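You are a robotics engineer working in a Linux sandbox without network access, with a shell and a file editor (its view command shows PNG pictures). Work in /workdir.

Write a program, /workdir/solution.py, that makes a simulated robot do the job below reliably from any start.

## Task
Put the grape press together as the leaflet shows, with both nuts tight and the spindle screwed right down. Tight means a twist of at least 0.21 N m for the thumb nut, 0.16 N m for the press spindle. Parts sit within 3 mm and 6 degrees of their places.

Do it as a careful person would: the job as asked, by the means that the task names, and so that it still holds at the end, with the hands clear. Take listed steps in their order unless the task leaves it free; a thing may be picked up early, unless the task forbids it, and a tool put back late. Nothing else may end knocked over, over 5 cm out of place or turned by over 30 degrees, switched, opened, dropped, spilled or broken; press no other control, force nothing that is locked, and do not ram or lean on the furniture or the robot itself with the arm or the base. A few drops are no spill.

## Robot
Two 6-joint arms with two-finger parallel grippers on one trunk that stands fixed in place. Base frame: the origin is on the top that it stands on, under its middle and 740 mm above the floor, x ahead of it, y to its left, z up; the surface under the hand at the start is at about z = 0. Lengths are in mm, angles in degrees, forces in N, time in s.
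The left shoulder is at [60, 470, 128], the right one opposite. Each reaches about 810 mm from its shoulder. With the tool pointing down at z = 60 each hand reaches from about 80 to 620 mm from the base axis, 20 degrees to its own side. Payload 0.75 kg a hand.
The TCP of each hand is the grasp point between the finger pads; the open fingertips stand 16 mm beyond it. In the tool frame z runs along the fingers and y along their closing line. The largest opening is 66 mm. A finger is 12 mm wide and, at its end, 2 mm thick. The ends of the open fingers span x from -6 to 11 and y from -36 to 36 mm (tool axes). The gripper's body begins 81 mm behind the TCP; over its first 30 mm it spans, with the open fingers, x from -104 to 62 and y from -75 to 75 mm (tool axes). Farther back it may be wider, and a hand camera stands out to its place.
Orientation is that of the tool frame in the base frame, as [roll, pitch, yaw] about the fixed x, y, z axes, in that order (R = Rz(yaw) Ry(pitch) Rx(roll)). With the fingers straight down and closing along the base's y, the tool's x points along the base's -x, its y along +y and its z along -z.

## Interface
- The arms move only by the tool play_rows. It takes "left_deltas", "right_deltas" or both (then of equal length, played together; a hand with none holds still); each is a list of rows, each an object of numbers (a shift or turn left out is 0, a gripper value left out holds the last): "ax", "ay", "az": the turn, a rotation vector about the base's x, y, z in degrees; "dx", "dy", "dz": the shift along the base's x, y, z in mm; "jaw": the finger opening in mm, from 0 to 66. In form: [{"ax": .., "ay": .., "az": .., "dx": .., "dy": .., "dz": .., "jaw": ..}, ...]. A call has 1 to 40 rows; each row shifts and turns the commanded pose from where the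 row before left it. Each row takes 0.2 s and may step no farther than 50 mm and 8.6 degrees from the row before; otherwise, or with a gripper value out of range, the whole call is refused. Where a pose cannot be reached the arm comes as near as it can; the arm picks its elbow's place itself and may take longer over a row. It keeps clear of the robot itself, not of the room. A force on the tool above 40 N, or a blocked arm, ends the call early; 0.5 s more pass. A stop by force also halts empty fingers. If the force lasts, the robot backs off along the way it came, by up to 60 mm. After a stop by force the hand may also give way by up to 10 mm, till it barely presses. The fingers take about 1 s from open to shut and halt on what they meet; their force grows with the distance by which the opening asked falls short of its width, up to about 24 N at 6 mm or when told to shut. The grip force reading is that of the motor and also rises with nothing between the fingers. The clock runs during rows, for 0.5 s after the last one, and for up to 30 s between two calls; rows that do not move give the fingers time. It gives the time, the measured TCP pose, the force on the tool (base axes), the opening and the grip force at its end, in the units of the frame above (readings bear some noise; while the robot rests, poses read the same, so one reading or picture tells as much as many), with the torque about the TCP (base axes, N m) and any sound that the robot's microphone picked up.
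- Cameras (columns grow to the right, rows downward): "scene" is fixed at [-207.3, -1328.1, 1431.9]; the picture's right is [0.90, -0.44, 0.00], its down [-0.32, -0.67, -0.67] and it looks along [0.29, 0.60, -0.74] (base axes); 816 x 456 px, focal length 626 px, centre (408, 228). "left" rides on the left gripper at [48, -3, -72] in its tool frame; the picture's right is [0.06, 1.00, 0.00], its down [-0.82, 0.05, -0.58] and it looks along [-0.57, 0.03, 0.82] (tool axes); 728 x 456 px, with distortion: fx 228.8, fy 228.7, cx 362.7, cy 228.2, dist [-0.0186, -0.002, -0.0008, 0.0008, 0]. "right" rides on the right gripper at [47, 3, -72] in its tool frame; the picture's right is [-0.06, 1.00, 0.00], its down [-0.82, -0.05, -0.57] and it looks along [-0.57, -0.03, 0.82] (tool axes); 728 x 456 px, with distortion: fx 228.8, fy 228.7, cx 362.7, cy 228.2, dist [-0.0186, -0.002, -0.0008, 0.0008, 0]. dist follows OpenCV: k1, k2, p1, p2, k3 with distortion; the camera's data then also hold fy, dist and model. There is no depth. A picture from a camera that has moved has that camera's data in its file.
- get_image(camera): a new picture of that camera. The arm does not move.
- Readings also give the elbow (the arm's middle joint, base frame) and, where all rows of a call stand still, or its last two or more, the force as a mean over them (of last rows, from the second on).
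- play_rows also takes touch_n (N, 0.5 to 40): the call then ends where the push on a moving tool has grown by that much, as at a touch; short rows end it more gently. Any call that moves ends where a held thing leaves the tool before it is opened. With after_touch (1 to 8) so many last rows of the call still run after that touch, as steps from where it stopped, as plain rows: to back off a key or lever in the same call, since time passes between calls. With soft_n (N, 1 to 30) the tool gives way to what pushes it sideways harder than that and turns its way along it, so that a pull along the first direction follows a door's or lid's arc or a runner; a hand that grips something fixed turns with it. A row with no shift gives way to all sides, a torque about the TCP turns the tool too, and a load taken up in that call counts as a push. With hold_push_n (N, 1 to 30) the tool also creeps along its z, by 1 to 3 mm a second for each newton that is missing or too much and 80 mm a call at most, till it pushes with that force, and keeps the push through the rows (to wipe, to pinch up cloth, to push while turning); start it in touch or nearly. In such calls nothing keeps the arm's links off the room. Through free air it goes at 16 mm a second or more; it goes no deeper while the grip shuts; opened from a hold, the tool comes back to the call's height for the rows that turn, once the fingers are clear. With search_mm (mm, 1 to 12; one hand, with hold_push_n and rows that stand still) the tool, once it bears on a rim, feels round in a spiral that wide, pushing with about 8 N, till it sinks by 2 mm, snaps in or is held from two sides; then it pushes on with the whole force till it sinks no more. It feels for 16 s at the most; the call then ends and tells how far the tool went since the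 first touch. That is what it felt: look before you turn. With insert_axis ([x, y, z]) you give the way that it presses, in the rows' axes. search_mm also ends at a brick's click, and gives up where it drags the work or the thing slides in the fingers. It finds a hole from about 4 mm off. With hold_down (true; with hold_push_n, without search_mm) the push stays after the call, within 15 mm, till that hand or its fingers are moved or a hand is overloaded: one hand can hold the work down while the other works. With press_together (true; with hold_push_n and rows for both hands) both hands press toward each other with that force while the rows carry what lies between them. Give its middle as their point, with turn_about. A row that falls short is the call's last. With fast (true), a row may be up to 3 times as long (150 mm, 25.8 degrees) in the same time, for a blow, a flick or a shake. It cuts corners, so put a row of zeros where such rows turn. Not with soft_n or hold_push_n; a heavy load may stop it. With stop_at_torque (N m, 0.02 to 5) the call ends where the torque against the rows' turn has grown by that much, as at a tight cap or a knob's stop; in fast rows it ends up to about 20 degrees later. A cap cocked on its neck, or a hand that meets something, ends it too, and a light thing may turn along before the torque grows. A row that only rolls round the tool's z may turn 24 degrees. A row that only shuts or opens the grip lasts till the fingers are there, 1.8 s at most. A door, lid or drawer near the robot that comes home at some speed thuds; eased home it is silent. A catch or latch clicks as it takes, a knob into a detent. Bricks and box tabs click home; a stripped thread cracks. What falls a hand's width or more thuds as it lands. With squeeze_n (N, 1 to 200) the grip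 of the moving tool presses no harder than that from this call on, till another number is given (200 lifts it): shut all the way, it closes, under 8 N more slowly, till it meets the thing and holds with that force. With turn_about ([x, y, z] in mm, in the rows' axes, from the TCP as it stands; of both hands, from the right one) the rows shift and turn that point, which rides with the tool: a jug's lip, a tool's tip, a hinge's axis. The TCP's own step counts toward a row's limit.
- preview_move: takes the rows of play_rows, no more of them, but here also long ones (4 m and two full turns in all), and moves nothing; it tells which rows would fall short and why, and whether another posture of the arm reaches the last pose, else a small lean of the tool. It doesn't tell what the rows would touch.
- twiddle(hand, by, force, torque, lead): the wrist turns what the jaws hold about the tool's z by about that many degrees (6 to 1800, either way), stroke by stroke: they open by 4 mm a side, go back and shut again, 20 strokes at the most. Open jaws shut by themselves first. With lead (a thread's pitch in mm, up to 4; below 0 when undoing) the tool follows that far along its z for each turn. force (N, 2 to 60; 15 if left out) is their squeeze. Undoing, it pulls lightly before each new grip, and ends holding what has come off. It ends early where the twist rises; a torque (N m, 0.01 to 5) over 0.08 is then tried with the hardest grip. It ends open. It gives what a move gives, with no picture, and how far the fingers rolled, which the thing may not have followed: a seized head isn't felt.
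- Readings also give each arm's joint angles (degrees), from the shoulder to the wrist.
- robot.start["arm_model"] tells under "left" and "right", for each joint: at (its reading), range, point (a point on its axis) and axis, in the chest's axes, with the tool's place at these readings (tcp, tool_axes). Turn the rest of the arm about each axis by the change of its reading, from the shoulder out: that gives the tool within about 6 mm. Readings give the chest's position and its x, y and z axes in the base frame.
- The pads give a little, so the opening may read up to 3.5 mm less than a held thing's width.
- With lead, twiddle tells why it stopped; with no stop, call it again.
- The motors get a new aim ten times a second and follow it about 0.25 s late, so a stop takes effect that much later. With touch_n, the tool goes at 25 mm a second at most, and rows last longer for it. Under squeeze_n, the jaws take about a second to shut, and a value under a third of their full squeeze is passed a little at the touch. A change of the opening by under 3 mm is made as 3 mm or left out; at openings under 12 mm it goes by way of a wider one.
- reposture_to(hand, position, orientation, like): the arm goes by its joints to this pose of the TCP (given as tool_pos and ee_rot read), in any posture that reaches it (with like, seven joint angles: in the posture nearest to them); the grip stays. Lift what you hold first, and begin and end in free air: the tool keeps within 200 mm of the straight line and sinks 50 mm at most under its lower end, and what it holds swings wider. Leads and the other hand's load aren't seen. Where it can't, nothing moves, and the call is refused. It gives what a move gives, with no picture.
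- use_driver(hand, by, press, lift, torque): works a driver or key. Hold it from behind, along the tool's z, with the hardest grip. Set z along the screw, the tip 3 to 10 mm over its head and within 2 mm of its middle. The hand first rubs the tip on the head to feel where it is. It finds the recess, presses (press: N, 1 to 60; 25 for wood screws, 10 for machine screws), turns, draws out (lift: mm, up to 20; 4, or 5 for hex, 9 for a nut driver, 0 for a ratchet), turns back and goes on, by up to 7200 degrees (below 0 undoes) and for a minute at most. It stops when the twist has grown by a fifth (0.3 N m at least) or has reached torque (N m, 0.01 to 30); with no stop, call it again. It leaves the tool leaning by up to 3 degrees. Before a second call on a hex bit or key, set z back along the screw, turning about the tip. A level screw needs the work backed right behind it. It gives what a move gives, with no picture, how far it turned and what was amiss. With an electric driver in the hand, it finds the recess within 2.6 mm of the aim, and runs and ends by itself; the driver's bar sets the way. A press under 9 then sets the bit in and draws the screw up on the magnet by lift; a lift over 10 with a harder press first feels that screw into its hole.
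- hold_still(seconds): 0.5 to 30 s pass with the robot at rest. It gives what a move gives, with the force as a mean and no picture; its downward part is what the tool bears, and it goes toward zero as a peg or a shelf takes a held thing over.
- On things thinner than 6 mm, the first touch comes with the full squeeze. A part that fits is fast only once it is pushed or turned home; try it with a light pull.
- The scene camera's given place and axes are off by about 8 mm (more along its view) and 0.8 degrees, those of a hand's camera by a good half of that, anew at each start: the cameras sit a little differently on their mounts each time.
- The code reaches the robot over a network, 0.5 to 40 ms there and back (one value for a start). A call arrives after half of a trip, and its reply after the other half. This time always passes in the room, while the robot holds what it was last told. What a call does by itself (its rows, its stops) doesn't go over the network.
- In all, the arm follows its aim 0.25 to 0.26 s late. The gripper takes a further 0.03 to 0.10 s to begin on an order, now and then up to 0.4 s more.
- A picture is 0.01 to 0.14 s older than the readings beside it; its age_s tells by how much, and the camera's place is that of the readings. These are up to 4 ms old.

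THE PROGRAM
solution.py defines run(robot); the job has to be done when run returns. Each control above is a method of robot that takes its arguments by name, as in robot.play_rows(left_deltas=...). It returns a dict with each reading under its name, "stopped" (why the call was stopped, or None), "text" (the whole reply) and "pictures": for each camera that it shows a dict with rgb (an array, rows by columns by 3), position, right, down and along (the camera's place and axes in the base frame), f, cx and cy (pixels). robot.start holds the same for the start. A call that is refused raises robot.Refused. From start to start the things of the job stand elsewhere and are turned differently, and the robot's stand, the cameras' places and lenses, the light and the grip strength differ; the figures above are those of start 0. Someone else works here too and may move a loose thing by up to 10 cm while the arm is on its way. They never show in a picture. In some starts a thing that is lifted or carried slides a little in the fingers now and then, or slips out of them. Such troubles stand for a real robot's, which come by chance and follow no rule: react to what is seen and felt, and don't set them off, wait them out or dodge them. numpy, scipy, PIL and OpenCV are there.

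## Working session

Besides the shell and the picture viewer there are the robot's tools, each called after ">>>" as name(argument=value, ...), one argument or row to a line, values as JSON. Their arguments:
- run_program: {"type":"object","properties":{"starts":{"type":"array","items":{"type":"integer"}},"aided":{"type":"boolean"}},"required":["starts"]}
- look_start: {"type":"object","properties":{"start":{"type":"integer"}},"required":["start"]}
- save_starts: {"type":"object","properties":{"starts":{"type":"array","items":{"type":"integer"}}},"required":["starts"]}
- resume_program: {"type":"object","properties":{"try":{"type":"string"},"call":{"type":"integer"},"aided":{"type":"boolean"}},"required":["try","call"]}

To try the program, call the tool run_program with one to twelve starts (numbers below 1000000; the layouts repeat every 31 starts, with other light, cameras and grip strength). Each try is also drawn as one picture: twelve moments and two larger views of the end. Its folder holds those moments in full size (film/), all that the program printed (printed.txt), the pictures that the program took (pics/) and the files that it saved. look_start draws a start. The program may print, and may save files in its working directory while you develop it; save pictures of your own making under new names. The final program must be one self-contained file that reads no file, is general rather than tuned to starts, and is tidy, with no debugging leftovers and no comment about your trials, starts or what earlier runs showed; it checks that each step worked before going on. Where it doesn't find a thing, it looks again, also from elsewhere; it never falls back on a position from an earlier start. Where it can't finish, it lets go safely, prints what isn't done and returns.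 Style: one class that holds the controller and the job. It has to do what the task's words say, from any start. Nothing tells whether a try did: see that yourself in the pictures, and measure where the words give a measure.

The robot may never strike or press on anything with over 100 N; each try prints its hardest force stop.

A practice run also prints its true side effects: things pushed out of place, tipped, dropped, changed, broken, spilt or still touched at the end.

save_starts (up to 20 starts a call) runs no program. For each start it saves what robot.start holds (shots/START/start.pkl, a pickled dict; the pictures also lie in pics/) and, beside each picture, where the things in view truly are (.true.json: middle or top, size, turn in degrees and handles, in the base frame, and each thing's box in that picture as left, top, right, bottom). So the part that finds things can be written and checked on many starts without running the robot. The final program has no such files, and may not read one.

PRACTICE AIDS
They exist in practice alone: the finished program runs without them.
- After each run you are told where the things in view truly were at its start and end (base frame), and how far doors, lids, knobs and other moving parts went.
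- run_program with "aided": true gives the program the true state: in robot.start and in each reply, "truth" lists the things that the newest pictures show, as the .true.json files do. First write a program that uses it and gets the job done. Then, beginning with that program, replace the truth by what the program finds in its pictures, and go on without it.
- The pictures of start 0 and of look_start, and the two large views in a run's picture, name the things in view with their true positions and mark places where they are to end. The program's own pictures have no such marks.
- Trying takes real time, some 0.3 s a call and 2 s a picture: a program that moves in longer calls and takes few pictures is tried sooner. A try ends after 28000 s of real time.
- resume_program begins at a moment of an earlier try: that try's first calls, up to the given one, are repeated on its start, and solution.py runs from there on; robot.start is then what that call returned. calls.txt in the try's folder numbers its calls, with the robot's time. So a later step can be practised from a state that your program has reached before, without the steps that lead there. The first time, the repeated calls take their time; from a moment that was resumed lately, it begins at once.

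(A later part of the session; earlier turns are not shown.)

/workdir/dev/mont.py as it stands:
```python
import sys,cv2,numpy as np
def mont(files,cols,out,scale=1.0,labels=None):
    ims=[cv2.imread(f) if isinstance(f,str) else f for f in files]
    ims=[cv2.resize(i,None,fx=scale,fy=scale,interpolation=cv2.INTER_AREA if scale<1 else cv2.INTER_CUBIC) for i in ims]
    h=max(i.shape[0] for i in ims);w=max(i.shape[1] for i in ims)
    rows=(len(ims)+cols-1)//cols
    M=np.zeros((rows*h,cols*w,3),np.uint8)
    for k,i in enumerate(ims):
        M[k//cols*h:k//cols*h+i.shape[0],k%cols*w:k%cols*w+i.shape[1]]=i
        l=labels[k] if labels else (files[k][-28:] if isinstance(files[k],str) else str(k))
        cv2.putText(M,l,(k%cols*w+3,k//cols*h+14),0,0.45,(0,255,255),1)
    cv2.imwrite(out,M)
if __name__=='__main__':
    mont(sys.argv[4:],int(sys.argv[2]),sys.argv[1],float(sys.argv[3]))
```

```bash
cd /workdir/src; cat i_screw.py j_job.py
```

```text
    # ------------------------------------------------------------ screwing

    def stance(self, thing):
        """The arm, the least leaning turn of its tool and the lean with which it can roll over the thing."""
        spot = carry(thing.pose, (0, 0, thing.shape.thread.grip))
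        arms = sorted(self.arms.values(), key=lambda arm: apart(thing.pose, SHOULDER[arm.side]))
        for lean, arm, aside in product(range(0, 40, 2), arms, (0, 45, 90)):
            facing = heading(spot - SHOULDER[arm.side][:3, 3])
            turn = pointing(facing - aside * arm.outward, lean) @ about(2, -aside * arm.outward)
            postures = [self.posture(arm, shift(*spot) @ turn @ shift(*-TIPS) @ shift(z=-back))
                        for back in (0, thing.shape.thread.lift + 8)]
            if all(joints is not None for joints in postures) and postures[0][2] > 52 - lean / 2:
                return arm, turn, lean
        raise Setback(f"the {thing.name} is out of reach")

    def rolled(self, aim, angle, step=8.3):
        """Aims that turn the wrist alone to this angle."""
        return list(np.linspace(aim, np.r_[aim[:5], angle], int(abs(angle - aim[5]) / step) + 2)[1:])

    def wrist_twist(self, arm):
        return np.dot(arm.torque, -links(arm.side, arm.joints)[2][:3, 2])

    def height_on_thread(self, thing):
        return (inverse(self.pan.pose) @ thing.pose)[2, 3] - thing.shape.thread.seat

    def gauge(self, arm, thing):
        """Sees how far down a thing is on its thread, and how it is turned."""
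        view = self.view(self.snap(arm))
        self.observe(view, self.pan, 2)
        turns = (0, -15, 15, -35, 35, -60, 60, 90) if thing.shape.period else (0,)
        for turn in turns:
            result = best_fit(view, thing.shape, thing.pose @ about(2, turn), (0.5, 0.5, 3, 0.7, 0.7, 10), 5, self.solids([thing]), enough=0.6)
            if result.match > 0.45:
                change = twist(inverse(thing.pose) @ result.pose)
                thing.pose = thing.pose @ frame((0, 0, change[2]), (0, 0, change[5]))
                return
        raise Setback(f"the {thing.name} is not seen on its thread")

    def steady(self, arm, joints, slack):
        """Gets the fingertips to where these joints have them, in height to within slack; tells whether it did."""
        for _ in range(10):
            if not arm.sure:   # after a stop the aim is unknown, but it is no farther from a free arm than friction allows
                arm.aim = np.clip(arm.aim, *np.sort(arm.joints + self.leads(arm, arm.joints), axis=0))
            tips = carry(self.tool(arm), TIPS)
            off = tips - carry(self.tool(arm, joints), TIPS)
            goal = self.spare_wrist(arm, joints, TIPS, 1.5)
            if length(off[:2]) < 2.8 and abs(joints[5] - arm.joints[5]) < 8:
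                if abs(off[2]) < slack:
                    return True
                goal = arm.joints.copy()
                goal[2] += np.degrees(off[2] / length(tips[:2] - links(arm.side, goal)[0][:2, 3]))
            self.play(arm, [goal if joint_room(arm.side, goal) > 0 else joints], learn=True, rest=True)
        return False

    def take_turn(self, arm, thing, turn, first, look):
        """Lets go of a thing that is being screwed and gets ready for a new grip, with the wrist rolled back to about first."""
        thread = thing.shape.thread

        def joints(back):
            rolls = np.arange(first, first + max(thing.shape.period, 1), 2)
            roll = rolls[np.abs((turn @ about(2, rolls))[:, :3, 1] @ thing.pose[:3, 1]).argmin()]
            spot = carry(thing.pose, (0, 0, thread.grip - np.clip(self.height_on_thread(thing) / 2, 0, 2.5)))
            return self.reaching(arm, shift(*spot) @ turn @ about(2, roll) @ shift(*-TIPS) @ shift(z=-back), 4)

        if thread.lift:
            lifted = np.r_[joints(thread.lift)[:5], arm.joints[5]]
            self.play(arm, list(np.linspace(arm.joints, lifted, 4)[1:]) + [lifted] + self.rolled(lifted, joints(0)[5]), jaw=thread.opening)
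        else:
            self.send(arm, self.rolled(arm.aim, joints(0)[5]), jaw=thread.opening)
        if look:
            self.gauge(arm, thing)
        if thread.lift:
            self.steady(arm, joints(thread.lift), 6)
            self.glide(arm, joints(0), 8, rest=True)
        if not self.steady(arm, joints(0), thread.slack + np.clip(self.height_on_thread(thing) / 3, 0, 1.5)):
            raise Setback(f"the fingers did not get round the {thing.name}")

    def wind(self, arm, thing, angle, step, **options):
        """Grips the thing and turns it on till the wrist is at this angle; tells whether nothing stopped it."""
        before = arm.joints[5]
        ran = self.send(arm, self.rolled(arm.aim, angle, step), jaw=0, **options)
        if not self.holds(arm):
            raise Setback(f"the fingers slid off the {thing.name}")
        turned = arm.joints[5] - before
        thing.pose = thing.pose @ frame((0, 0, -turned / 360 * thing.shape.thread.pitch), (0, 0, -turned))
        return ran

    def tighten(self, arm, thing):
        """Turns on in small steps; tells whether the twist got high enough, or so high that the fingers slip."""
        twists, thread = [0], thing.shape.thread
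        for _ in range(6):
            self.wind(arm, thing, arm.aim[5] + 3.5, 2)
            twists.append(self.wrist_twist(arm))
            if twists[-1] > thread.tight + 0.16 or thread.tight + 0.07 < twists[-2] > twists[-1] - 0.02:
                return True
        return False

    def screw_down(self, thing):
        thread = thing.shape.thread
        arm, turn, lean = self.stance(thing)
        swing = 90 if thing.shape.period else 115 if lean < 10 else np.degrees(np.arcsin(0.16 / np.sin(np.radians(lean))))
        hold = inverse(thing.pose) @ shift(*carry(thing.pose, (0, 0, thread.grip))) @ turn @ shift(*-TIPS)
        self.inspect(arm, thing, thing.pose @ hold)
        self.approach(arm, thing, hold, thread.width)
        self.gauge(arm, thing)
        arm.width, middle, unseen = thread.width, arm.joints[5], np.inf
        if not thread.lift:
            self.glide(arm, self.reaching(arm, thing.pose @ hold, 4), 8, rest=True)
        for _ in range(int(thread.turns * 180 / swing) + 12):
            self.take_turn(arm, thing, turn, -swing - thing.shape.period / 6, look := unseen > 400)
            ran = self.wind(arm, thing, middle + swing, 8.3 if self.height_on_thread(thing) > 2.5 else 6, stop_at_torque=0.17 + lean / 600)
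            unseen = (0 if look else unseen) + 2 * swing
            if not ran:
                self.relax(arm)
                self.take_turn(arm, thing, turn, -10 - thing.shape.period / 2, True)
                thing.firm = self.height_on_thread(thing) < 2.5 and self.tighten(arm, thing)
                if thing.firm:
                    break
        self.relax(arm)
        self.set_jaw(arm, thread.opening)
        self.glide(arm, self.backed_off(arm, self.tool(arm), thing), 8)
        if not thing.firm:
            raise Setback(f"the {thing.name} does not screw down")

    # ------------------------------------------------------------ the job

    def stock_rack(self, rack):
        """Sees which of the rack's staves still stand in it; the others are lost."""
        view = self.view(self.look_at(self.nearest_arm(rack.pose), carry(rack.pose, (0, 0, 60)), 270))
        self.observe(view, rack)
        for stave in self.named("stave"):
            if stave.base is rack and not self.behold_member(view, stave, stave.pose):
                stave.base, stave.firm, stave.lost = None, False, True

    def search(self, thing):
        """Finds a thing again that was moved or has fallen."""
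        if thing is self.pan:
            return self.find_pan_again()
        if thing.base is not None and thing.base is not self.pan and not thing.lost:
            self.search(thing.base)
            return self.stock_rack(thing.base)
        members = [member for member in self.things if member.base is thing]
        looks = looks_of(thing.shape)
        if members:
            looks = [at_rest(joined([(member.shape, inverse(thing.pose) @ member.pose) for member in [thing] + members]),
                             np.eye(4), 360, thing.shape.patch)]
        arm, thing.lost = self.nearest_arm(thing.pose), True
        shots = []
        for swing in (0, 65, -65):
            with suppress(Setback):
                shots.append(self.look_at(arm, (*thing.pose[:2, 3], 20), 330, swing=swing, lean=10))
        own, pose = self.find(arm, looks, [shots], [thing] + members)
        if own is None and shots and not members:
            own, pose = self.find_stray(thing, shots)
        if own is None:
            own, pose = self.find(arm, looks, self.surveys(arm), [thing] + members)
        if own is None:
            raise Setback(f"the {thing.name} was not found")
        turn = min(symmetries(thing.shape), key=lambda turn: length(twist(inverse(thing.pose) @ pose @ own.rest @ turn)[3:]))
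        self.relocate(thing, pose @ own.rest @ turn)
        thing.base, thing.rest, thing.lost = None, own.rest @ turn, False

    def rise(self, arm):
        """Takes the hand out of a tight spot."""
        if self.clearance(arm, arm.joints, self.obstacles(arm)) < 12:
            self.relax(arm)
            tool = self.tool(arm)
            for way in (50, 35, 20):
                if (joints := self.posture(arm, shift(z=way) @ tool if arm.held else tool @ shift(z=-way), 8)) is not None:
                    self.glide(arm, joints, 8)
                    break

    def set_aside(self, arm):
        """Puts down what the hand holds."""
        thing, options = arm.held, []
        thing.pose = self.tool(arm) @ arm.grip
        for place in self.resting_places(thing, [arm.side])[:15]:
            rise, solids = self.headroom(thing, seat_of(place), place.depth), self.obstacles(arm)
            for turn in symmetries(thing.shape):
                effort = self.effort(arm, seat_of(place) @ inverse(arm.grip @ turn), arm.width, place.depth, rise, solids)
                options.append((effort + len(options) / 50, place, turn))
        cost, place, turn = min(options, key=lambda option: option[0], default=(np.inf, None, None))
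        if cost == np.inf:
            raise Setback(f"there is no place to put the {thing.name} down")
        arm.grip, arm.first_grip = arm.grip @ turn, arm.first_grip @ turn
        self.put(arm, place)

    def recover(self):
        """After a setback: frees the hands and finds what is lost."""
        for arm in self.arms.values():
            arm.watching = False
            if arm.held and not self.holds(arm):
                arm.held.pose, arm.held.lost, arm.held = self.tool(arm) @ arm.grip, True, None
            self.rise(arm)
        for arm in self.arms.values():
            if arm.held:
                self.set_aside(arm)
        for thing in self.things:
            if thing.lost:
                self.search(thing)

    def get_bearings(self):
        """Clears the hands from the middle, takes pictures of the table, and calibrates the arms on the pan."""
        for arm in self.arms.values():
            self.take_aim(arm)
            self.play(arm, np.linspace(arm.joints, arm.joints + (0, -7, 0, 0, 4, 0), 4)[1:])
        for arm in self.arms.values():
            arm.shots = self.survey(arm, 330)
        self.calibrate([shot for arm in self.arms.values() for shot in arm.shots])
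        leaflets = self.candidates([shot for arm in self.arms.values() for shot in arm.shots[2:]], LEAFLET, self.solids(), 20)
        self.wall = max(self.wall, left_edge(map(self.view, self.arms["left"].shots)) + 30)
        self.unknown[0] = box((100, 800), (-700, 700), (0, 100))
        if leaflets and leaflets[0].match > 0.6:
            self.add("leaflet", LEAFLET, leaflets[0].pose)
            del self.unknown[1]

    def take_stock(self):
        """Finds the next of the things on the table. The block is only in the way, and need not be found."""
        side, name, own = self.wanted[0]
        arm = self.arms[side]
        outlooks = chain((arm.shots, self.other(arm).shots), self.surveys(arm))
        look, pose = self.find(arm, [FULL_RACK] if own is RACK else looks_of(own), outlooks)
        if look is not None:
            thing = self.add(name, own, pose @ look.rest)
            thing.rest, self.wall = look.rest, max(self.wall, carry(pose, look.edges[:, :3])[:, 1].max() + 45)
            for slot in SLOTS if own is RACK else ():
                self.add("stave", STAVE, pose @ slot, thing)
        elif own is not BLOCK:
            raise Setback(f"the {name} was not found")
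        del self.wanted[0]
        if not self.wanted:
            del self.unknown[0]

    def named(self, name):
        return [thing for thing in self.things if thing.name == name]

    def find_pan_again(self):
        """Looks for the pan, with all that is fitted to it, where it was and then all around."""
        old, arm = level(self.pan.pose), self.nearest_arm(self.pan.pose)
        for swing in (0, 40, -40):
            view = self.view(self.look_at(arm, carry(old, (0, 0, 60)), 360, swing=swing, lean=10))
            places, results = [old] + likely_places(view, PAN, 2) + likely_places(view, FITTED_HOOP, 2), [NO_FIT]
            for place, turn in product(places, (0, -8, 8, -15, 15)):
                self.relocate(self.pan, shift(*place[:2, 3] - old[:2, 3]) @ old @ about(2, turn))
                results.append(self.behold(view, self.pan, 10) or NO_FIT)
            found = merit(result := max(results, key=merit)) > 0.45
            self.relocate(self.pan, result.pose if found else old)
            if found:
                self.pan.lost = False
                return
        raise Setback("the pan was not seen again")

    def bring(self, thing, options):
        """Picks the thing up for one of these places, by way of stopovers if need be; gives the plan."""
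        for _ in range(3):
            if (plan := self.plan(thing, options)) is None:
                break
            self.pick(plan)
            if plan.place.base is self.pan:
                return plan
            self.put(plan.arm, plan.place)
        raise Setback(f"no grasp takes the {thing.name} to its place")

    def finish(self, plan, slack=3.5):
        """Puts the held part in its place and makes sure that it sits there, in doubt by looks from other sides."""
        arm, thing, place = plan.arm, plan.thing, plan.place

        def sits():
            off = inverse(seat_of(place)) @ thing.pose
            return seen and length(off[:3, 3]) < slack and tilt(off) < slack + 1

        self.put(arm, place)
        seen = self.inspect(arm, thing, self.tool(arm))
        for looker, swing in ((arm, 50), (self.other(arm), 0), (arm, -50)):
            if sits():
                break
            with suppress(Setback):
                view = self.view(self.look_at(looker, carry(seat_of(place), (0, 0, 50)), 230, swing=swing, lean=25))
                seen |= bool(self.observe(view, self.pan, 8, 10)) and self.behold_member(view, thing, seat_of(place))
        if not sits():
            thing.base, thing.lost = None, True
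            raise Setback(f"the {thing.name} does not sit in its place")
        thing.pose, thing.firm = seat_of(place), thing.shape.thread is None

    def fit_part(self, name, seat, depth):
        self.finish(self.bring(self.named(name)[0], [target(self.pan, seat, depth)]))

    def urgency(self, plan):
        """How much sooner than others a pocket should be filled: it may be hard now, or get so once the others are full."""
        crowd = [solid for seat in POCKETS if seat is not plan.place.seat for solid in placed(self.pan.pose @ seat, STAVE.solids)]
        later = min((cost for cost, *_ in self.efforts(plan.thing, [plan.place], plan.picks, crowd).values()), default=20)
        return (2 * max(plan.placing, later) + 6 * (abs(plan.place.seat[1, 3]) < 1)
                + apart(seat_of(plan.place), SHOULDER[plan.arm.side]) / 60 - 1.5 * plan.arm.parked)

    def next_stave(self):
        """The plan for the stave that had best go in next: a stray one, else that for the hardest pocket."""
        racked = [stave for stave in self.unfitted("stave") if stave.base is not None and stave.base is not self.pan]
        for stave in (stave for stave in self.unfitted("stave") if all(stave is not other for other in racked)):
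            if plan := self.plan(stave, self.vacant(stave, self.pockets())):
                return plan
        if not racked:
            return None
        tables = [self.efforts(racked[0], [pocket]) for pocket in self.vacant(racked[0], self.pockets())]
        plans = [[self.pair(stave, picks, places) for places in tables] for stave in racked for picks in [self.picks(stave)]]
        matches = zip(*linear_sum_assignment([[plan.cost if plan else 40 for plan in row] for row in plans]))
        if chosen := [plans[row][column] for row, column in matches if plans[row][column]]:
            return max(chosen, key=self.urgency)
        return next(filter(None, (self.stopover(stave, self.picks(stave), places) for stave in racked for places in tables)), None)

    def fit_stave(self, _):
        if (plan := self.next_stave()) is None:
            raise Setback("no grasp takes a stave to a pocket")
        self.pick(plan)
        if plan.place.base is self.pan:
            self.finish(plan)
        else:
            self.put(plan.arm, plan.place)

    def fit_screw(self, name, holes, top):
        """Screws down the part that is on its thread; if none is, sets one on."""
        thing = max(self.unfitted(name), key=lambda thing: thing.base is self.pan)
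        if thing.base is self.pan:
            return self.screw_down(thing)
        start, yaws = thing.shape.thread.start, range(0, thing.shape.period or 1, 15)
        options = [target(self.pan, shift(x, 0, start) @ about(2, yaw), top - start) for x, yaw in product(holes, yaws)]
        self.finish(self.bring(thing, self.vacant(thing, options)), 6)

    def unfitted(self, name):
        return [thing for thing in self.named(name) if not (thing.base is self.pan and thing.firm)]

    def persist(self, left, step, *details):
        """Repeats a step till nothing is left for it to do, and recovers from its setbacks."""
        in_vain, shaken = 0, False
        while (before := left()) or shaken:
            try:
                if shaken:
                    self.recover()
                shaken = False
                if before:
                    step(*details)
            except (Setback, self.robot.Refused) as setback:
                print(f"Setback: {setback}.")
                shaken = True
            in_vain = 0 if left() < before else in_vain + 1
            if in_vain > MOST_TRIES:
                raise Setback("a step was tried too often")

    def steps(self):
        """The leaflet's steps: the parts' name, how they are fitted and where."""
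        return (("drain board", self.fit_part, shift(z=FLOOR), RING_TOP - FLOOR),
                ("stave", self.fit_stave),
                ("hoop", self.fit_part, shift(z=HOOP_SEAT) @ about(2, 15), 14),
                ("pressing plate", self.fit_part, shift(z=PLATE_SEAT), HOOP_SEAT + 18 - PLATE_SEAT),
                ("beam", self.fit_part, shift(z=BEAM_SEAT), STUD_TOP - BEAM_SEAT),
                ("thumb nut", self.fit_screw, (-POST_RADIUS, POST_RADIUS), STUD_TOP),
                ("spindle", self.fit_screw, (0,), BEAM_SEAT + 28))

    def prepare(self):
        self.persist(lambda: self.pan is None, self.get_bearings)
        self.persist(lambda: len(self.wanted), self.take_stock)

    def assemble(self, steps):
        for name, step, *details in steps:
            self.persist(lambda: len(self.unfitted(name)), step, name, *details)

    def stand_down(self, arm):
        """Lets go of what the hand may still hold, on a free spot or else on what is below, and takes the hand clear."""
        arm.watching = False
        with suppress(Setback, self.robot.Refused):
            self.rise(arm)
            if arm.held and self.holds(arm):
                self.set_aside(arm)
        with suppress(Setback, self.robot.Refused):
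            if arm.held and self.holds(arm):
                self.sense(self.robot.play_rows(**{f"{arm.side}_deltas": [{"dz": -10}] * 40}, touch_n=18))
                arm.aim, arm.sure = arm.joints.copy(), False
                self.release(arm)
            arm.held = None
            self.park(arm)

    def do_job(self):
        try:
            self.prepare()
            self.assemble(self.steps())
        except (Setback, self.robot.Refused):
            print("Giving up.")
        finally:
            for arm in sorted(self.arms.values(), key=lambda arm: arm.parked):
                self.stand_down(arm)
            undone = [name for name, *_ in self.steps() if self.unfitted(name) or not self.named(name)]
            print(f"Not fitted: {', '.join(undone)}." if undone else "The press is put together.")
```

```bash
cd /workdir/src; cat x_dev.py s1.py s3.py; cat ../dev/t22.py; cat ../dev/sub.py
```

```text
# ======== development harness
import pickle, time, traceback, sys, base64, zlib, io, os
np.set_printoptions(linewidth=200, suppress=True, precision=1)
LOG = open('log.txt', 'w')
def say(*a): print(*a, file=LOG, flush=True)
TRACE = open('trace.txt', 'w')
class Rec:
    def __init__(s, r, n=0): s.r = r; s.start = r.start; s.Refused = r.Refused; s.n = n; s.last = r.start; s.truth = {}
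    def __getattr__(s, n):
        def f(**k):
            s.n += 1
            try: o = getattr(s.r, n)(**k)
            except s.r.Refused as e: say(s.n, n, 'REFUSED', e); raise
            if n != 'get_image':
                s.last = o; h = k.get('hand') or ('left' if 'left_deltas' in k else 'right'); rows = k.get(h + '_deltas', [])
                print(s.n, n[:5], h[0], len(rows), 'd', np.array([sum(r.get(a, 0) for r in rows) for a in ('dx', 'dy', 'dz', 'ax', 'ay', 'az')]), 'p', np.array(o[h + '_tool_pos']), 'q', np.delete(o[h + '_joint angles'], 2), 'F', o[h + '_force'], 'T', o[h + '_ft_torque'], 'g', o[h + '_finger_gap'], o[h + '_finger_force'], 'STOP' * bool(o.get('stopped')), file=TRACE, flush=True)
                notes = [l for l in o['text'].split('\n') if not l.startswith(('left_', 'right_', 'time', 'chest', 'truth'))]
                if o.get('stopped') or n != 'play_rows' or any(w in o['text'] for w in ('reach', 'sound', 'hear')): say(s.n, n, (o.get('stopped') or '')[:90], '|', ' '.join(x for x in notes if 'joints allow' not in x)[:300])
            else: s.truth = o.get('truth')
            return o
        return f
SHAPES = {k: v for k, v in globals().items() if isinstance(v, Record) and hasattr(v, 'solids')}
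class Pk(pickle.Pickler):
    def persistent_id(s, o): return next((k for k, v in SHAPES.items() if v is o), None)
class Up(pickle.Unpickler):
    def persistent_load(s, k): return SHAPES[k]
_best_fit = best_fit; FITS = []; CUR = Record(n=0)
def best_fit(view, own, guess, spread, tries, *a, **k):
    r = _best_fit(view, own, guess, spread, tries, *a, **k)
    name = next((k for k, v in SHAPES.items() if v is own), 'group')
    if r.pose is not None:
        FITS.append((view.n, own.edges[::1] if name == 'group' else None, name, view.pose, r.pose, r.match, guess))
        if CUR.n: say('    fit', view.n, name, f'{r.match:.2f}/{r.share:.2f}', 'd', twist(inverse(guess) @ r.pose), 'at', r.pose[:3, 3])
    elif CUR.n: say('    fit', view.n, name, 'none')
    return r
class Dev(Assembler):
    def snap(s, arm):
        shot = super().snap(arm); shot.n = s.robot.n; p = shot.picture
        cv2.imwrite(f'v{shot.n}.png', p['rgb'][..., ::-1]); META[shot.n] = dict(pic={k: v for k, v in p.items() if k != 'rgb'}, side=arm.side, joints=shot.joints, gap=shot.gap, truth=s.robot.truth, grip=arm.grip if arm.held else None)
        return shot
    def view(s, shot):
        v = super().view(shot); v.n = shot.n
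        if shot.n in META: META[shot.n].update(camera=v.pose, tool=s.tool(shot.arm, shot.joints))
        return v
    def send(s, arm, aims, **k):
        q0, a0 = arm.joints.copy(), arm.aim.copy(); ok = super().send(arm, aims, **k); r = s.robot.last
        JOINTS.append(dict(n=s.robot.n, side=arm.side, q0=q0, a0=a0, aims=np.array(aims), a=arm.aim.copy(), q=arm.joints.copy(), ok=ok, held=arm.held and arm.held.name, F=r[arm.side + '_force'], T=r[arm.side + '_ft_torque'], opt=k)); return ok
    def mark(s, tag):
        for a in s.arms.values(): a.shots = []
        pickle.dump((META, FITS), open('meta.pkl', 'wb'))
        b = io.BytesIO(); Pk(b).dump({k: v for k, v in vars(s).items() if k != 'robot'}); open(f'state{s.robot.n}.pkl', 'wb').write(b.getvalue())
        say(f'== {tag} call {s.robot.n} t={s.robot.last.get("time", 0):.0f} cpu={time.process_time():.0f}')
    def pick(s, p):
        say(s.robot.n, 'pick', p.thing.name, p.arm.side, 'at', p.thing.pose[:3, 3], 'w', p.width, 'tilt', round(180 - tilt(p.thing.pose @ p.hold)), 'cost', round(p.cost, 1), 'to', seat_of(p.place)[:3, 3])
        super().pick(p); say(s.robot.n, '  gap', p.arm.gap)
    def sight(s, arm, base):
        r = super().sight(arm, base); t = arm.held
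        say(s.robot.n, '  sight', r, 'grip change', twist(shift(*-PAD) @ arm.grip @ inverse(arm.first_grip) @ shift(*PAD)), 'on base', twist(inverse(base.pose) @ t.pose) if base else '', 'tilt', round(tilt(t.pose), 1)); s.truths(t.name.split()[-1], 'pan'); return r
    def truths(s, *names):
        for o in s.robot.truth or []:
            if any(n in o['name'] for n in names): say('      truth', {k: v for k, v in o.items() if k not in ('box', 'size')})
    def line_up(s, arm, j):
        n = s.robot.n; g = super().line_up(arm, j); d = arm.joints.copy(); d[1] = g[1]
        say(s.robot.n, '  line_up', s.robot.n - n, 'calls; miss', (s.tool(arm, d) @ arm.grip - s.tool(arm, g) @ arm.grip)[:3, 3], 'ang', twist(s.tool(arm) @ inverse(s.tool(arm, j)))[3:], 'lead', (arm.lead - LEAD).ravel()); return g
    def height_over(s, arm, p):
        h = super().height_over(arm, p); say(s.robot.n, f'  height {h:.1f} of {p.depth} off', (s.tool(arm) @ arm.grip - seat_of(p))[:2, 3], 'F', s.robot.last[arm.side + '_force'], 'gap', arm.gap); return h
    def recover(s):
        say(s.robot.n, 'RECOVER'); s.mark('trouble'); s.scene()
        super().recover(); s.mark('recovered')
    def scene(s, *names):
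        if s.robot.start.get('truth') is not None:
            cv2.imwrite(f'scene{s.robot.n + 1}.png', s.robot.get_image(camera='scene')['pictures']['scene']['rgb'][..., ::-1]); s.truths(*names)
    def where(s, arm, tag=''):
        r = s.robot.last; P = inverse(s.pan.pose) @ s.tool(arm) @ arm.grip
        say(s.robot.n, tag, 'at', P[:3, 3], 'tilt', round(tilt(P), 1), 'roll', round(arm.joints[5], 1), 'F', r[arm.side + '_force'], 'T', r[arm.side + '_ft_torque'], 'g', arm.gap, r[arm.side + '_finger_force'], 'sound' if 'sound' in r['text'] else '')
    def wind(s, arm, thing, *a, **k):
        q = arm.joints[5]; ran = super().wind(arm, thing, *a, **k); r = s.robot.last; P = inverse(s.pan.pose) @ s.tool(arm) @ shift(z=16)
        say(s.robot.n, f'  wind {q:.0f}>{arm.joints[5]:.0f} {ran} twist {s.wrist_twist(arm):.2f} tips', P[:3, 3], 'F', r[arm.side + '_force'], 'T', r[arm.side + '_ft_torque'], 'g', arm.gap); return ran
    def gauge(s, arm, thing):
        p = thing.pose; super().gauge(arm, thing); say(s.robot.n, '  gauge', (inverse(s.pan.pose) @ thing.pose)[:3, 3], 'change', twist(inverse(p) @ thing.pose)[[2, 5]])
    def stance(s, thing):
        r = super().stance(thing); say(s.robot.n, 'stance', r[0].side, r[2]); return r
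    def screw_down(s, t):
        s.mark('on ' + t.name); super().screw_down(t); s.mark(t.name); s.scene('pan')
    def finish(s, p, *a):
        super().finish(p, *a); s.mark(p.thing.name)
META = {}; JOINTS = []
_print = print
def print(*a, **k):
    if 'file' not in k: say('!!', *a)
    _print(*a, **k)
def run(robot):
    d = Dev.__new__(Dev) if STATE else Dev(Rec(robot, RESUME))
    try:
        if STATE:
            vars(d).update(Up(io.BytesIO(zlib.decompress(base64.b64decode(STATE)))).load()); d.robot = Rec(robot, RESUME); CUR.n = 1; vars(d).setdefault('wall', max(590, d.pan.pose[1, 3] + 675))
            for a in d.arms.values(): a.lead = LEAD.copy(); vars(a).setdefault('watching', False); vars(a).setdefault('shots', [])
            for t in d.things: vars(t).setdefault('lost', False); vars(t).setdefault('tried', [])
            if 'left_tool_pos' in robot.start: d.sense(robot.start)
        script(d)
    except Exception as e:
        say(traceback.format_exc()); print('FAILED', d.robot.n, repr(e))
    finally:
        pickle.dump((META, FITS), open('meta.pkl', 'wb')); pickle.dump(JOINTS, open('joints.pkl', 'wb')); d.mark('end')
MOST_TRIES = 7
def script(d):
    if not STATE: d.prepare(); d.mark('stock')
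    CUR.n = 1
    d.assemble(d.steps())
    for a in sorted(d.arms.values(), key=lambda arm: arm.parked): d.stand_down(a)
    d.scene('pan', 'stave', 'hoop', 'plate', 'bar', 'drain')
MOST_SETBACKS = 2
def script(d):
    if not STATE: d.prepare(); d.mark('stock')
    CUR.n = 1
    d.assemble(d.steps()[:1])
    rng = np.random.default_rng(int(abs(d.pan.pose[0, 3])))
    for k, (rise, side, over_pan) in enumerate(((30, 3, 0), (60, 6, 0), (100, 20, 0), (25, 0, 1), (45, 10, 0))):
        try:
            plan = d.next_stave(); d.pick(plan); arm, thing = plan.arm, plan.thing
            pose = seat_of(plan.place) @ shift(0, 25, 20) if over_pan else shift(z=6 - thing.pose[2, 3]) @ thing.pose
            d.travel(arm, d.carrying(arm, shift(*rng.normal(size=2) * side) @ pose, rise, 10))
            d.set_jaw(arm, arm.width + 5); d.robot.hold_still(seconds=1); d.set_jaw(arm, 0); say('DROPPED', k, (d.tool(arm) @ arm.grip)[:3, 3]); d.scene('stave')
            d.recover(); say('FOUND', twist(thing.pose @ shift(z=45)), 'tilt', tilt(thing.pose))
            for _ in range(3):
                if thing.base is None:
                    try: d.fit_stave(None)
                    except Setback as e: say('!!', e); d.recover()
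        except Setback as e:
            say('!! GIVEN UP', e); d.mark('given up')
            for t in d.things[:]:
                if t.lost: d.things[:] = [o for o in d.things if o is not t]
            d.recover()
from lib import *
from t21 import *
def END_(t=18,hl=132,hw=16,tip=3.0,ch=1.0,k=3,low=True):
    zs=(0,t) if low else (t,)
    edges=[line((85,y,z),(hl,y,z),2) for y,z in product((-hw,hw),zs)]+[line((hl,-hw,z),(hl,hw,z),2) for z in zs]
    stud=drum(4,(t,38-ch),shift(115))
    return joined([(shape([box((0,hl),(-hw,hw),(0,t)),stud],edges+k*[circle(tip,38,115)],k*[stud]),shift(-115,0,-38))])
def beam_(t,hl=131.8,hw=15.8,top=28):
    beam = brick_shape(hl, hw, t, 180, "red", [circle(14, top), circle(6.2, top)]+ [circle(4.5, t, side * POST_RADIUS) for side in (-1, 1)]+ [line((-70, y, z), (70, y, z)) for y, z in product((-hw, hw), (0, t))])
    beam.drums = [drum(14, (t, top))]; beam.solids += beam.drums; return beam
cases=[];bc=[]
for run,ns in (('042_start43',[1035,737,747]),('042_start4',[740,815]),('042_start6',[615]),('041_start7',[629]),('042_start3',[])):
    R=Run(run)
    for n in ns:
        v=R.view(n); P=[f for f in R.fits if f[0]==n and f[2]=='group'][0][4]; N=[f[4] for f in R.fits if f[0]==n and f[2]=='NUT'][0]
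        cases.append((v,min((P@about(2,a)@shift(115,0,188) for a in (0,180)),key=lambda S:apart(S,N)),placed(N,NUT.solids) if n!=1035 else []))
    seen=set()
    for f in R.fits:
        if f[2]=='BEAM' and f[5]>0.5 and f[0] not in seen: seen.add(f[0]); bc.append((R.view(f[0]),f[4]))
if __name__=='__main__':
  print(len(bc))
  for t,hl,hw in ((20,131.8,15.8),(19,131.8,15.8),(18,131.8,15.8),(17,131.8,15.8),(18,132,16),(18,131.5,15.5)):
    print('beam',t,hl,hw,np.mean([best_fit(v,beam_(t,hl,hw),P,(2,2,2,2,2,2),3).match for v,P in bc[::2]]).round(3))
  for kw in (dict(t=20),dict(),dict(t=17),dict(hl=131.5,hw=15.5),dict(hl=131,hw=15),dict(tip=2.5),dict(tip=3.4,ch=0.6),dict(ch=2),dict(low=False),dict(k=1)):
    rs=[best_fit(v,END_(**kw),S,(2.5,2.5,1.5,0.3,0.3,0.7),12,o,enough=0.9) for v,S,o in cases]
    print(kw,np.mean([r.match for r in rs]).round(3),np.round([r.match for r in rs],2),' '.join(str(twist(inverse(c[1])@r.pose)[:3].round(1)) for c,r in zip(cases,rs)))
def sub(f,*pairs):
    f='/workdir/src/'+f;s=open(f).read()
    for a,b in pairs:
        assert s.count(a)==1,(f,a,s.count(a))
        s=s.replace(a,b)
    open(f,'w').write(s)
def cut(f,start,end,new):
    f='/workdir/src/'+f;s=open(f).read()
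    assert s.count(start)==1,(start,s.count(start))
    a=s.index(start);b=s.index(end,a+1) if end else len(s)
    open(f,'w').write(s[:a]+new+s[b:])
```

```bash
cd /workdir/dev; cat lg; for r in 042_start3 042_start4 042_start43 042_start6; do echo "#### $r"; grep -E '^(==|!!)' ../runs/$r/log.txt | tail -22 | cut -c1-110; done
```

```text
#!/bin/bash
# lg run [from-regex] : condensed log
f=$(ls -d /workdir/runs/$1* | head -1)/log.txt
sed -n "/${2:-.}/,\$p" $f | grep -v "^    fit\|'oak stave'\|grape press pan\|^  File\|^    [ ~^a-z]*(.*)$\|~~" | sed "s/lead \[.*//; s/'name': //; s/'centre': //; s/'foot_top_z': //; s/\.0\([],]\)/\1/g" | cut -c1-${3:-170}
#### 042_start3
== trouble call 675 t=979 cpu=215
== recovered call 678 t=983 cpu=215
== on thumb nut call 678 t=983 cpu=215
!! Setback: the thumb nut is not seen on its thread.
== trouble call 687 t=1000 cpu=219
== recovered call 690 t=1004 cpu=219
== on thumb nut call 690 t=1004 cpu=219
!! Setback: the thumb nut is not seen on its thread.
== trouble call 698 t=1020 cpu=223
== recovered call 701 t=1024 cpu=223
== on thumb nut call 701 t=1024 cpu=223
!! Setback: the thumb nut is not seen on its thread.
== trouble call 710 t=1041 cpu=227
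== recovered call 713 t=1045 cpu=228
== on thumb nut call 713 t=1045 cpu=228
!! Setback: the thumb nut is not seen on its thread.
== trouble call 722 t=1061 cpu=231
== recovered call 725 t=1065 cpu=231
== on thumb nut call 725 t=1065 cpu=231
!! Setback: the thumb nut is not seen on its thread.
!! FAILED 734 RuntimeError('a step was tried too often')
== end call 734 t=1082 cpu=235
#### 042_start4
== trouble call 994 t=1715 cpu=372
== recovered call 997 t=1719 cpu=372
== on thumb nut call 997 t=1719 cpu=372
!! Setback: the thumb nut is not seen on its thread.
== trouble call 1002 t=1724 cpu=375
== recovered call 1005 t=1728 cpu=375
== on thumb nut call 1005 t=1728 cpu=375
!! Setback: the thumb nut is not seen on its thread.
== trouble call 1009 t=1731 cpu=378
== recovered call 1012 t=1735 cpu=378
== on thumb nut call 1012 t=1735 cpu=378
!! Setback: the thumb nut is not seen on its thread.
== trouble call 1016 t=1739 cpu=381
== recovered call 1019 t=1743 cpu=381
== on thumb nut call 1019 t=1743 cpu=381
!! Setback: the thumb nut is not seen on its thread.
== trouble call 1023 t=1747 cpu=384
== recovered call 1026 t=1751 cpu=384
== on thumb nut call 1026 t=1751 cpu=384
!! Setback: the thumb nut is not seen on its thread.
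!! FAILED 1031 RuntimeError('a step was tried too often')
== end call 1031 t=1755 cpu=387
#### 042_start43
== recovered call 899 t=1277 cpu=301
!! Setback: the thumb nut does not sit in its place.
== trouble call 1045 t=1495 cpu=374
== recovered call 1053 t=1511 cpu=383
!! Setback: no grasp takes the thumb nut to its place.
== trouble call 1053 t=1511 cpu=384
== recovered call 1054 t=1511 cpu=384
!! Setback: no grasp takes the thumb nut to its place.
== trouble call 1054 t=1511 cpu=385
== recovered call 1055 t=1511 cpu=385
!! Setback: no grasp takes the thumb nut to its place.
== trouble call 1055 t=1511 cpu=386
== recovered call 1056 t=1511 cpu=386
!! Setback: no grasp takes the thumb nut to its place.
== trouble call 1056 t=1511 cpu=387
== recovered call 1057 t=1511 cpu=387
!! Setback: no grasp takes the thumb nut to its place.
== trouble call 1057 t=1511 cpu=388
== recovered call 1058 t=1511 cpu=388
!! Setback: no grasp takes the thumb nut to its place.
!! FAILED 1058 RuntimeError('a step was tried too often')
== end call 1058 t=1511 cpu=389
#### 042_start6
== stave call 473 t=736 cpu=162
== hoop call 499 t=773 cpu=167
== pressing plate call 537 t=846 cpu=188
== beam call 601 t=970 cpu=224
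== thumb nut call 642 t=1031 cpu=239
== on thumb nut call 642 t=1031 cpu=239
== thumb nut call 728 t=1284 cpu=248
== thumb nut call 756 t=1318 cpu=253
== on thumb nut call 756 t=1318 cpu=253
!! Setback: the thumb nut is not seen on its thread.
== trouble call 784 t=1427 cpu=259
== recovered call 787 t=1431 cpu=259
== on thumb nut call 787 t=1431 cpu=259
!! Setback: the fingers did not get round the thumb nut.
== trouble call 818 t=1524 cpu=264
== recovered call 821 t=1527 cpu=264
== on thumb nut call 821 t=1527 cpu=264
== thumb nut call 841 t=1557 cpu=269
== spindle call 866 t=1601 cpu=278
== on spindle call 866 t=1601 cpu=278
== spindle call 928 t=1829 cpu=289
== end call 933 t=1834 cpu=289
```

```bash
cd /workdir/dev; cat lib.py; cat t21.py | head -40
```

```text
import sys,pickle,glob,time
src=''.join(open(f).read() for f in sorted(glob.glob('/workdir/src/[a-d]_*.py')))
exec(compile(src,'src','exec'))
from mont import mont
np.set_printoptions(linewidth=200,suppress=True,precision=2)
def reading(r,h):
    T=frame(r[h+'_tool_pos']);T[:3,:3]=Rotation.from_euler('xyz',r[h+'_ee_rot'],degrees=True).as_matrix();return T
def campose(p):
    T=frame(p['position']);T[:3,:3]=Rotation.from_matrix(np.c_[p['right'],p['down'],p['along']]).as_matrix();return T
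def shots(f):
    L=pickle.load(open(f,'rb'));S=[];last=None
    for e in L:
        n,k,r=e[:3]
        if n=='get_image':
            h=k['camera']
            if h=='scene' or last is None: S.append(None);continue
            p=r['pictures'][h];T=reading(last,h)
            S.append(Record(side=h,pic=p,q=solve(h,T),gap=last[h+'_finger_gap'],mount=inverse(T)@campose(p),truth=r.get('truth',[])))
        elif 'left_tool_pos' in r: last=r
    return S
def view(s,cal,mount=None):
    T=true_links(s.side,s.q,cal)[2]
    return make_view(s.pic,T@(s.mount if mount is None else mount)@frame(cal[15:18],cal[18:]),T,s.gap)
def draw(v,items,sc=1,col=(0,255,0)):
    im=cv2.resize(np.clip(v.image[...,::-1],0,255).astype(np.uint8),None,fx=sc,fy=sc,interpolation=cv2.INTER_CUBIC)
    c,_=cv2.findContours(v.free.astype(np.uint8),cv2.RETR_LIST,cv2.CHAIN_APPROX_SIMPLE);cv2.drawContours(im,[(x*sc).astype(int) for x in c],-1,(255,128,0))
    for sh,T in items:
        E=visible_edges(sh,carry(inverse(T),v.eye))
        for u in project(v,carry(T,E[:,:3])): cv2.circle(im,tuple(int(x) for x in (u*sc+(sc-1)/2)*16),10,col,-1,cv2.LINE_AA,4)
    return im
def ground(v,u,z):
    p=cv2.undistortPoints(np.array([[u]],float),np.array([[v.focal[0],0,v.centre[0]],[0,v.focal[1],v.centre[1]],[0,0,1]]),np.array(v.lens,float))[0,0]
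    d=v.pose[:3,:3]@[*p,1];return v.eye+d*(z-v.eye[2])/d[2]
class Run:
    def __init__(s,name):
        s.dir=glob.glob(f'/workdir/runs/{name}*')[0]; s.meta,s.fits=pickle.load(open(s.dir+'/meta.pkl','rb'))
    def view(s,n):
        m=s.meta[n]; p=dict(m['pic'],rgb=cv2.imread(f'{s.dir}/v{n}.png')[...,::-1]); v=make_view(p,m['camera'],m['tool'],m['gap']); v.tool=m['tool']; v.grip=m['grip']; v.n=n; return v
    def show(s,n,sc=1,only=None):
        v=s.view(n); items=[(globals()[f[2]] if f[1] is None else shape([],[f[1]]),f[4]) for f in s.fits if f[0]==n and (only is None or f[2]==only)]
        return draw(v,items,sc)
from lib import *
import re
def stud_end():
    end=np.vstack([rectangle(131.8,15.8,20),rectangle(131.8,15.8,0),uprights(131.8,15.8,(0,20))])
    edges=[line((85,y,z),(131.8,y,z),2) for y,z in product((-15.8,15.8),(0,20))]+[line((131.8,-15.8,z),(131.8,15.8,z),2) for z in (0,20)]
    stud=drum(4,(20,38),shift(115))
    return joined([(shape([box((0,131.8),(-15.8,15.8),(0,20)),stud],edges+3*[circle(3.2,38,115)],[stud]),shift(-115,0,-38))])
END=stud_end()
if __name__=='__main__':
  ims=[];tags=[]
  for run,ns in (('042_start43',[1035,737,747]),('042_start4',None),('042_start3',None),('042_start6',None),('041_start7',None)):
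    R=Run(run)
    if ns is None:
        ns=[n for n in sorted(R.meta) if R.meta[n]['grip'] is not None and any(f[0]==n and f[2]=='NUT' for f in R.fits)]
        ns=[n for k,n in enumerate(ns) if k==0 or n-ns[k-1]>25]
    for n in ns:
        v=R.view(n); gs=[f for f in R.fits if f[0]==n and f[2]=='group']; N=[f[4] for f in R.fits if f[0]==n and f[2]=='NUT'][0]
        if not gs: continue
        P=gs[0][4]; S=min((P@about(2,a)@shift(115,0,188) for a in (0,180)),key=lambda S:apart(S,N))
        r=best_fit(v,END,S,(2.5,2.5,1,0.3,0.3,0.7),10,placed(N,NUT.solids) if n!=1035 else [],enough=0.8)
        if r.pose is None: print(run,n,'none'); continue
        print(run,n,'pan %.2f'%gs[0][5],'%.2f/%.2f'%(r.match,r.share),twist(inverse(S)@r.pose).round(1),np.sqrt(np.diag(r.doubt))[:3].round(2),'view',round(np.degrees(np.arccos((v.eye-S[:3,3])[2]/length(v.eye-S[:3,3])))),round(length(v.eye-S[:3,3])))
        im=draw(v,[(END,r.pose)],4); c=project(v,S[:3,3]).astype(int).clip(45,None); ims.append(im[(c[1]-45)*4:(c[1]+45)*4,(c[0]-45)*4:(c[0]+45)*4]); tags.append(f'{run[-2:]} {n}')
  mont(ims,5,'/workdir/tmp/a.png',1,tags)
```

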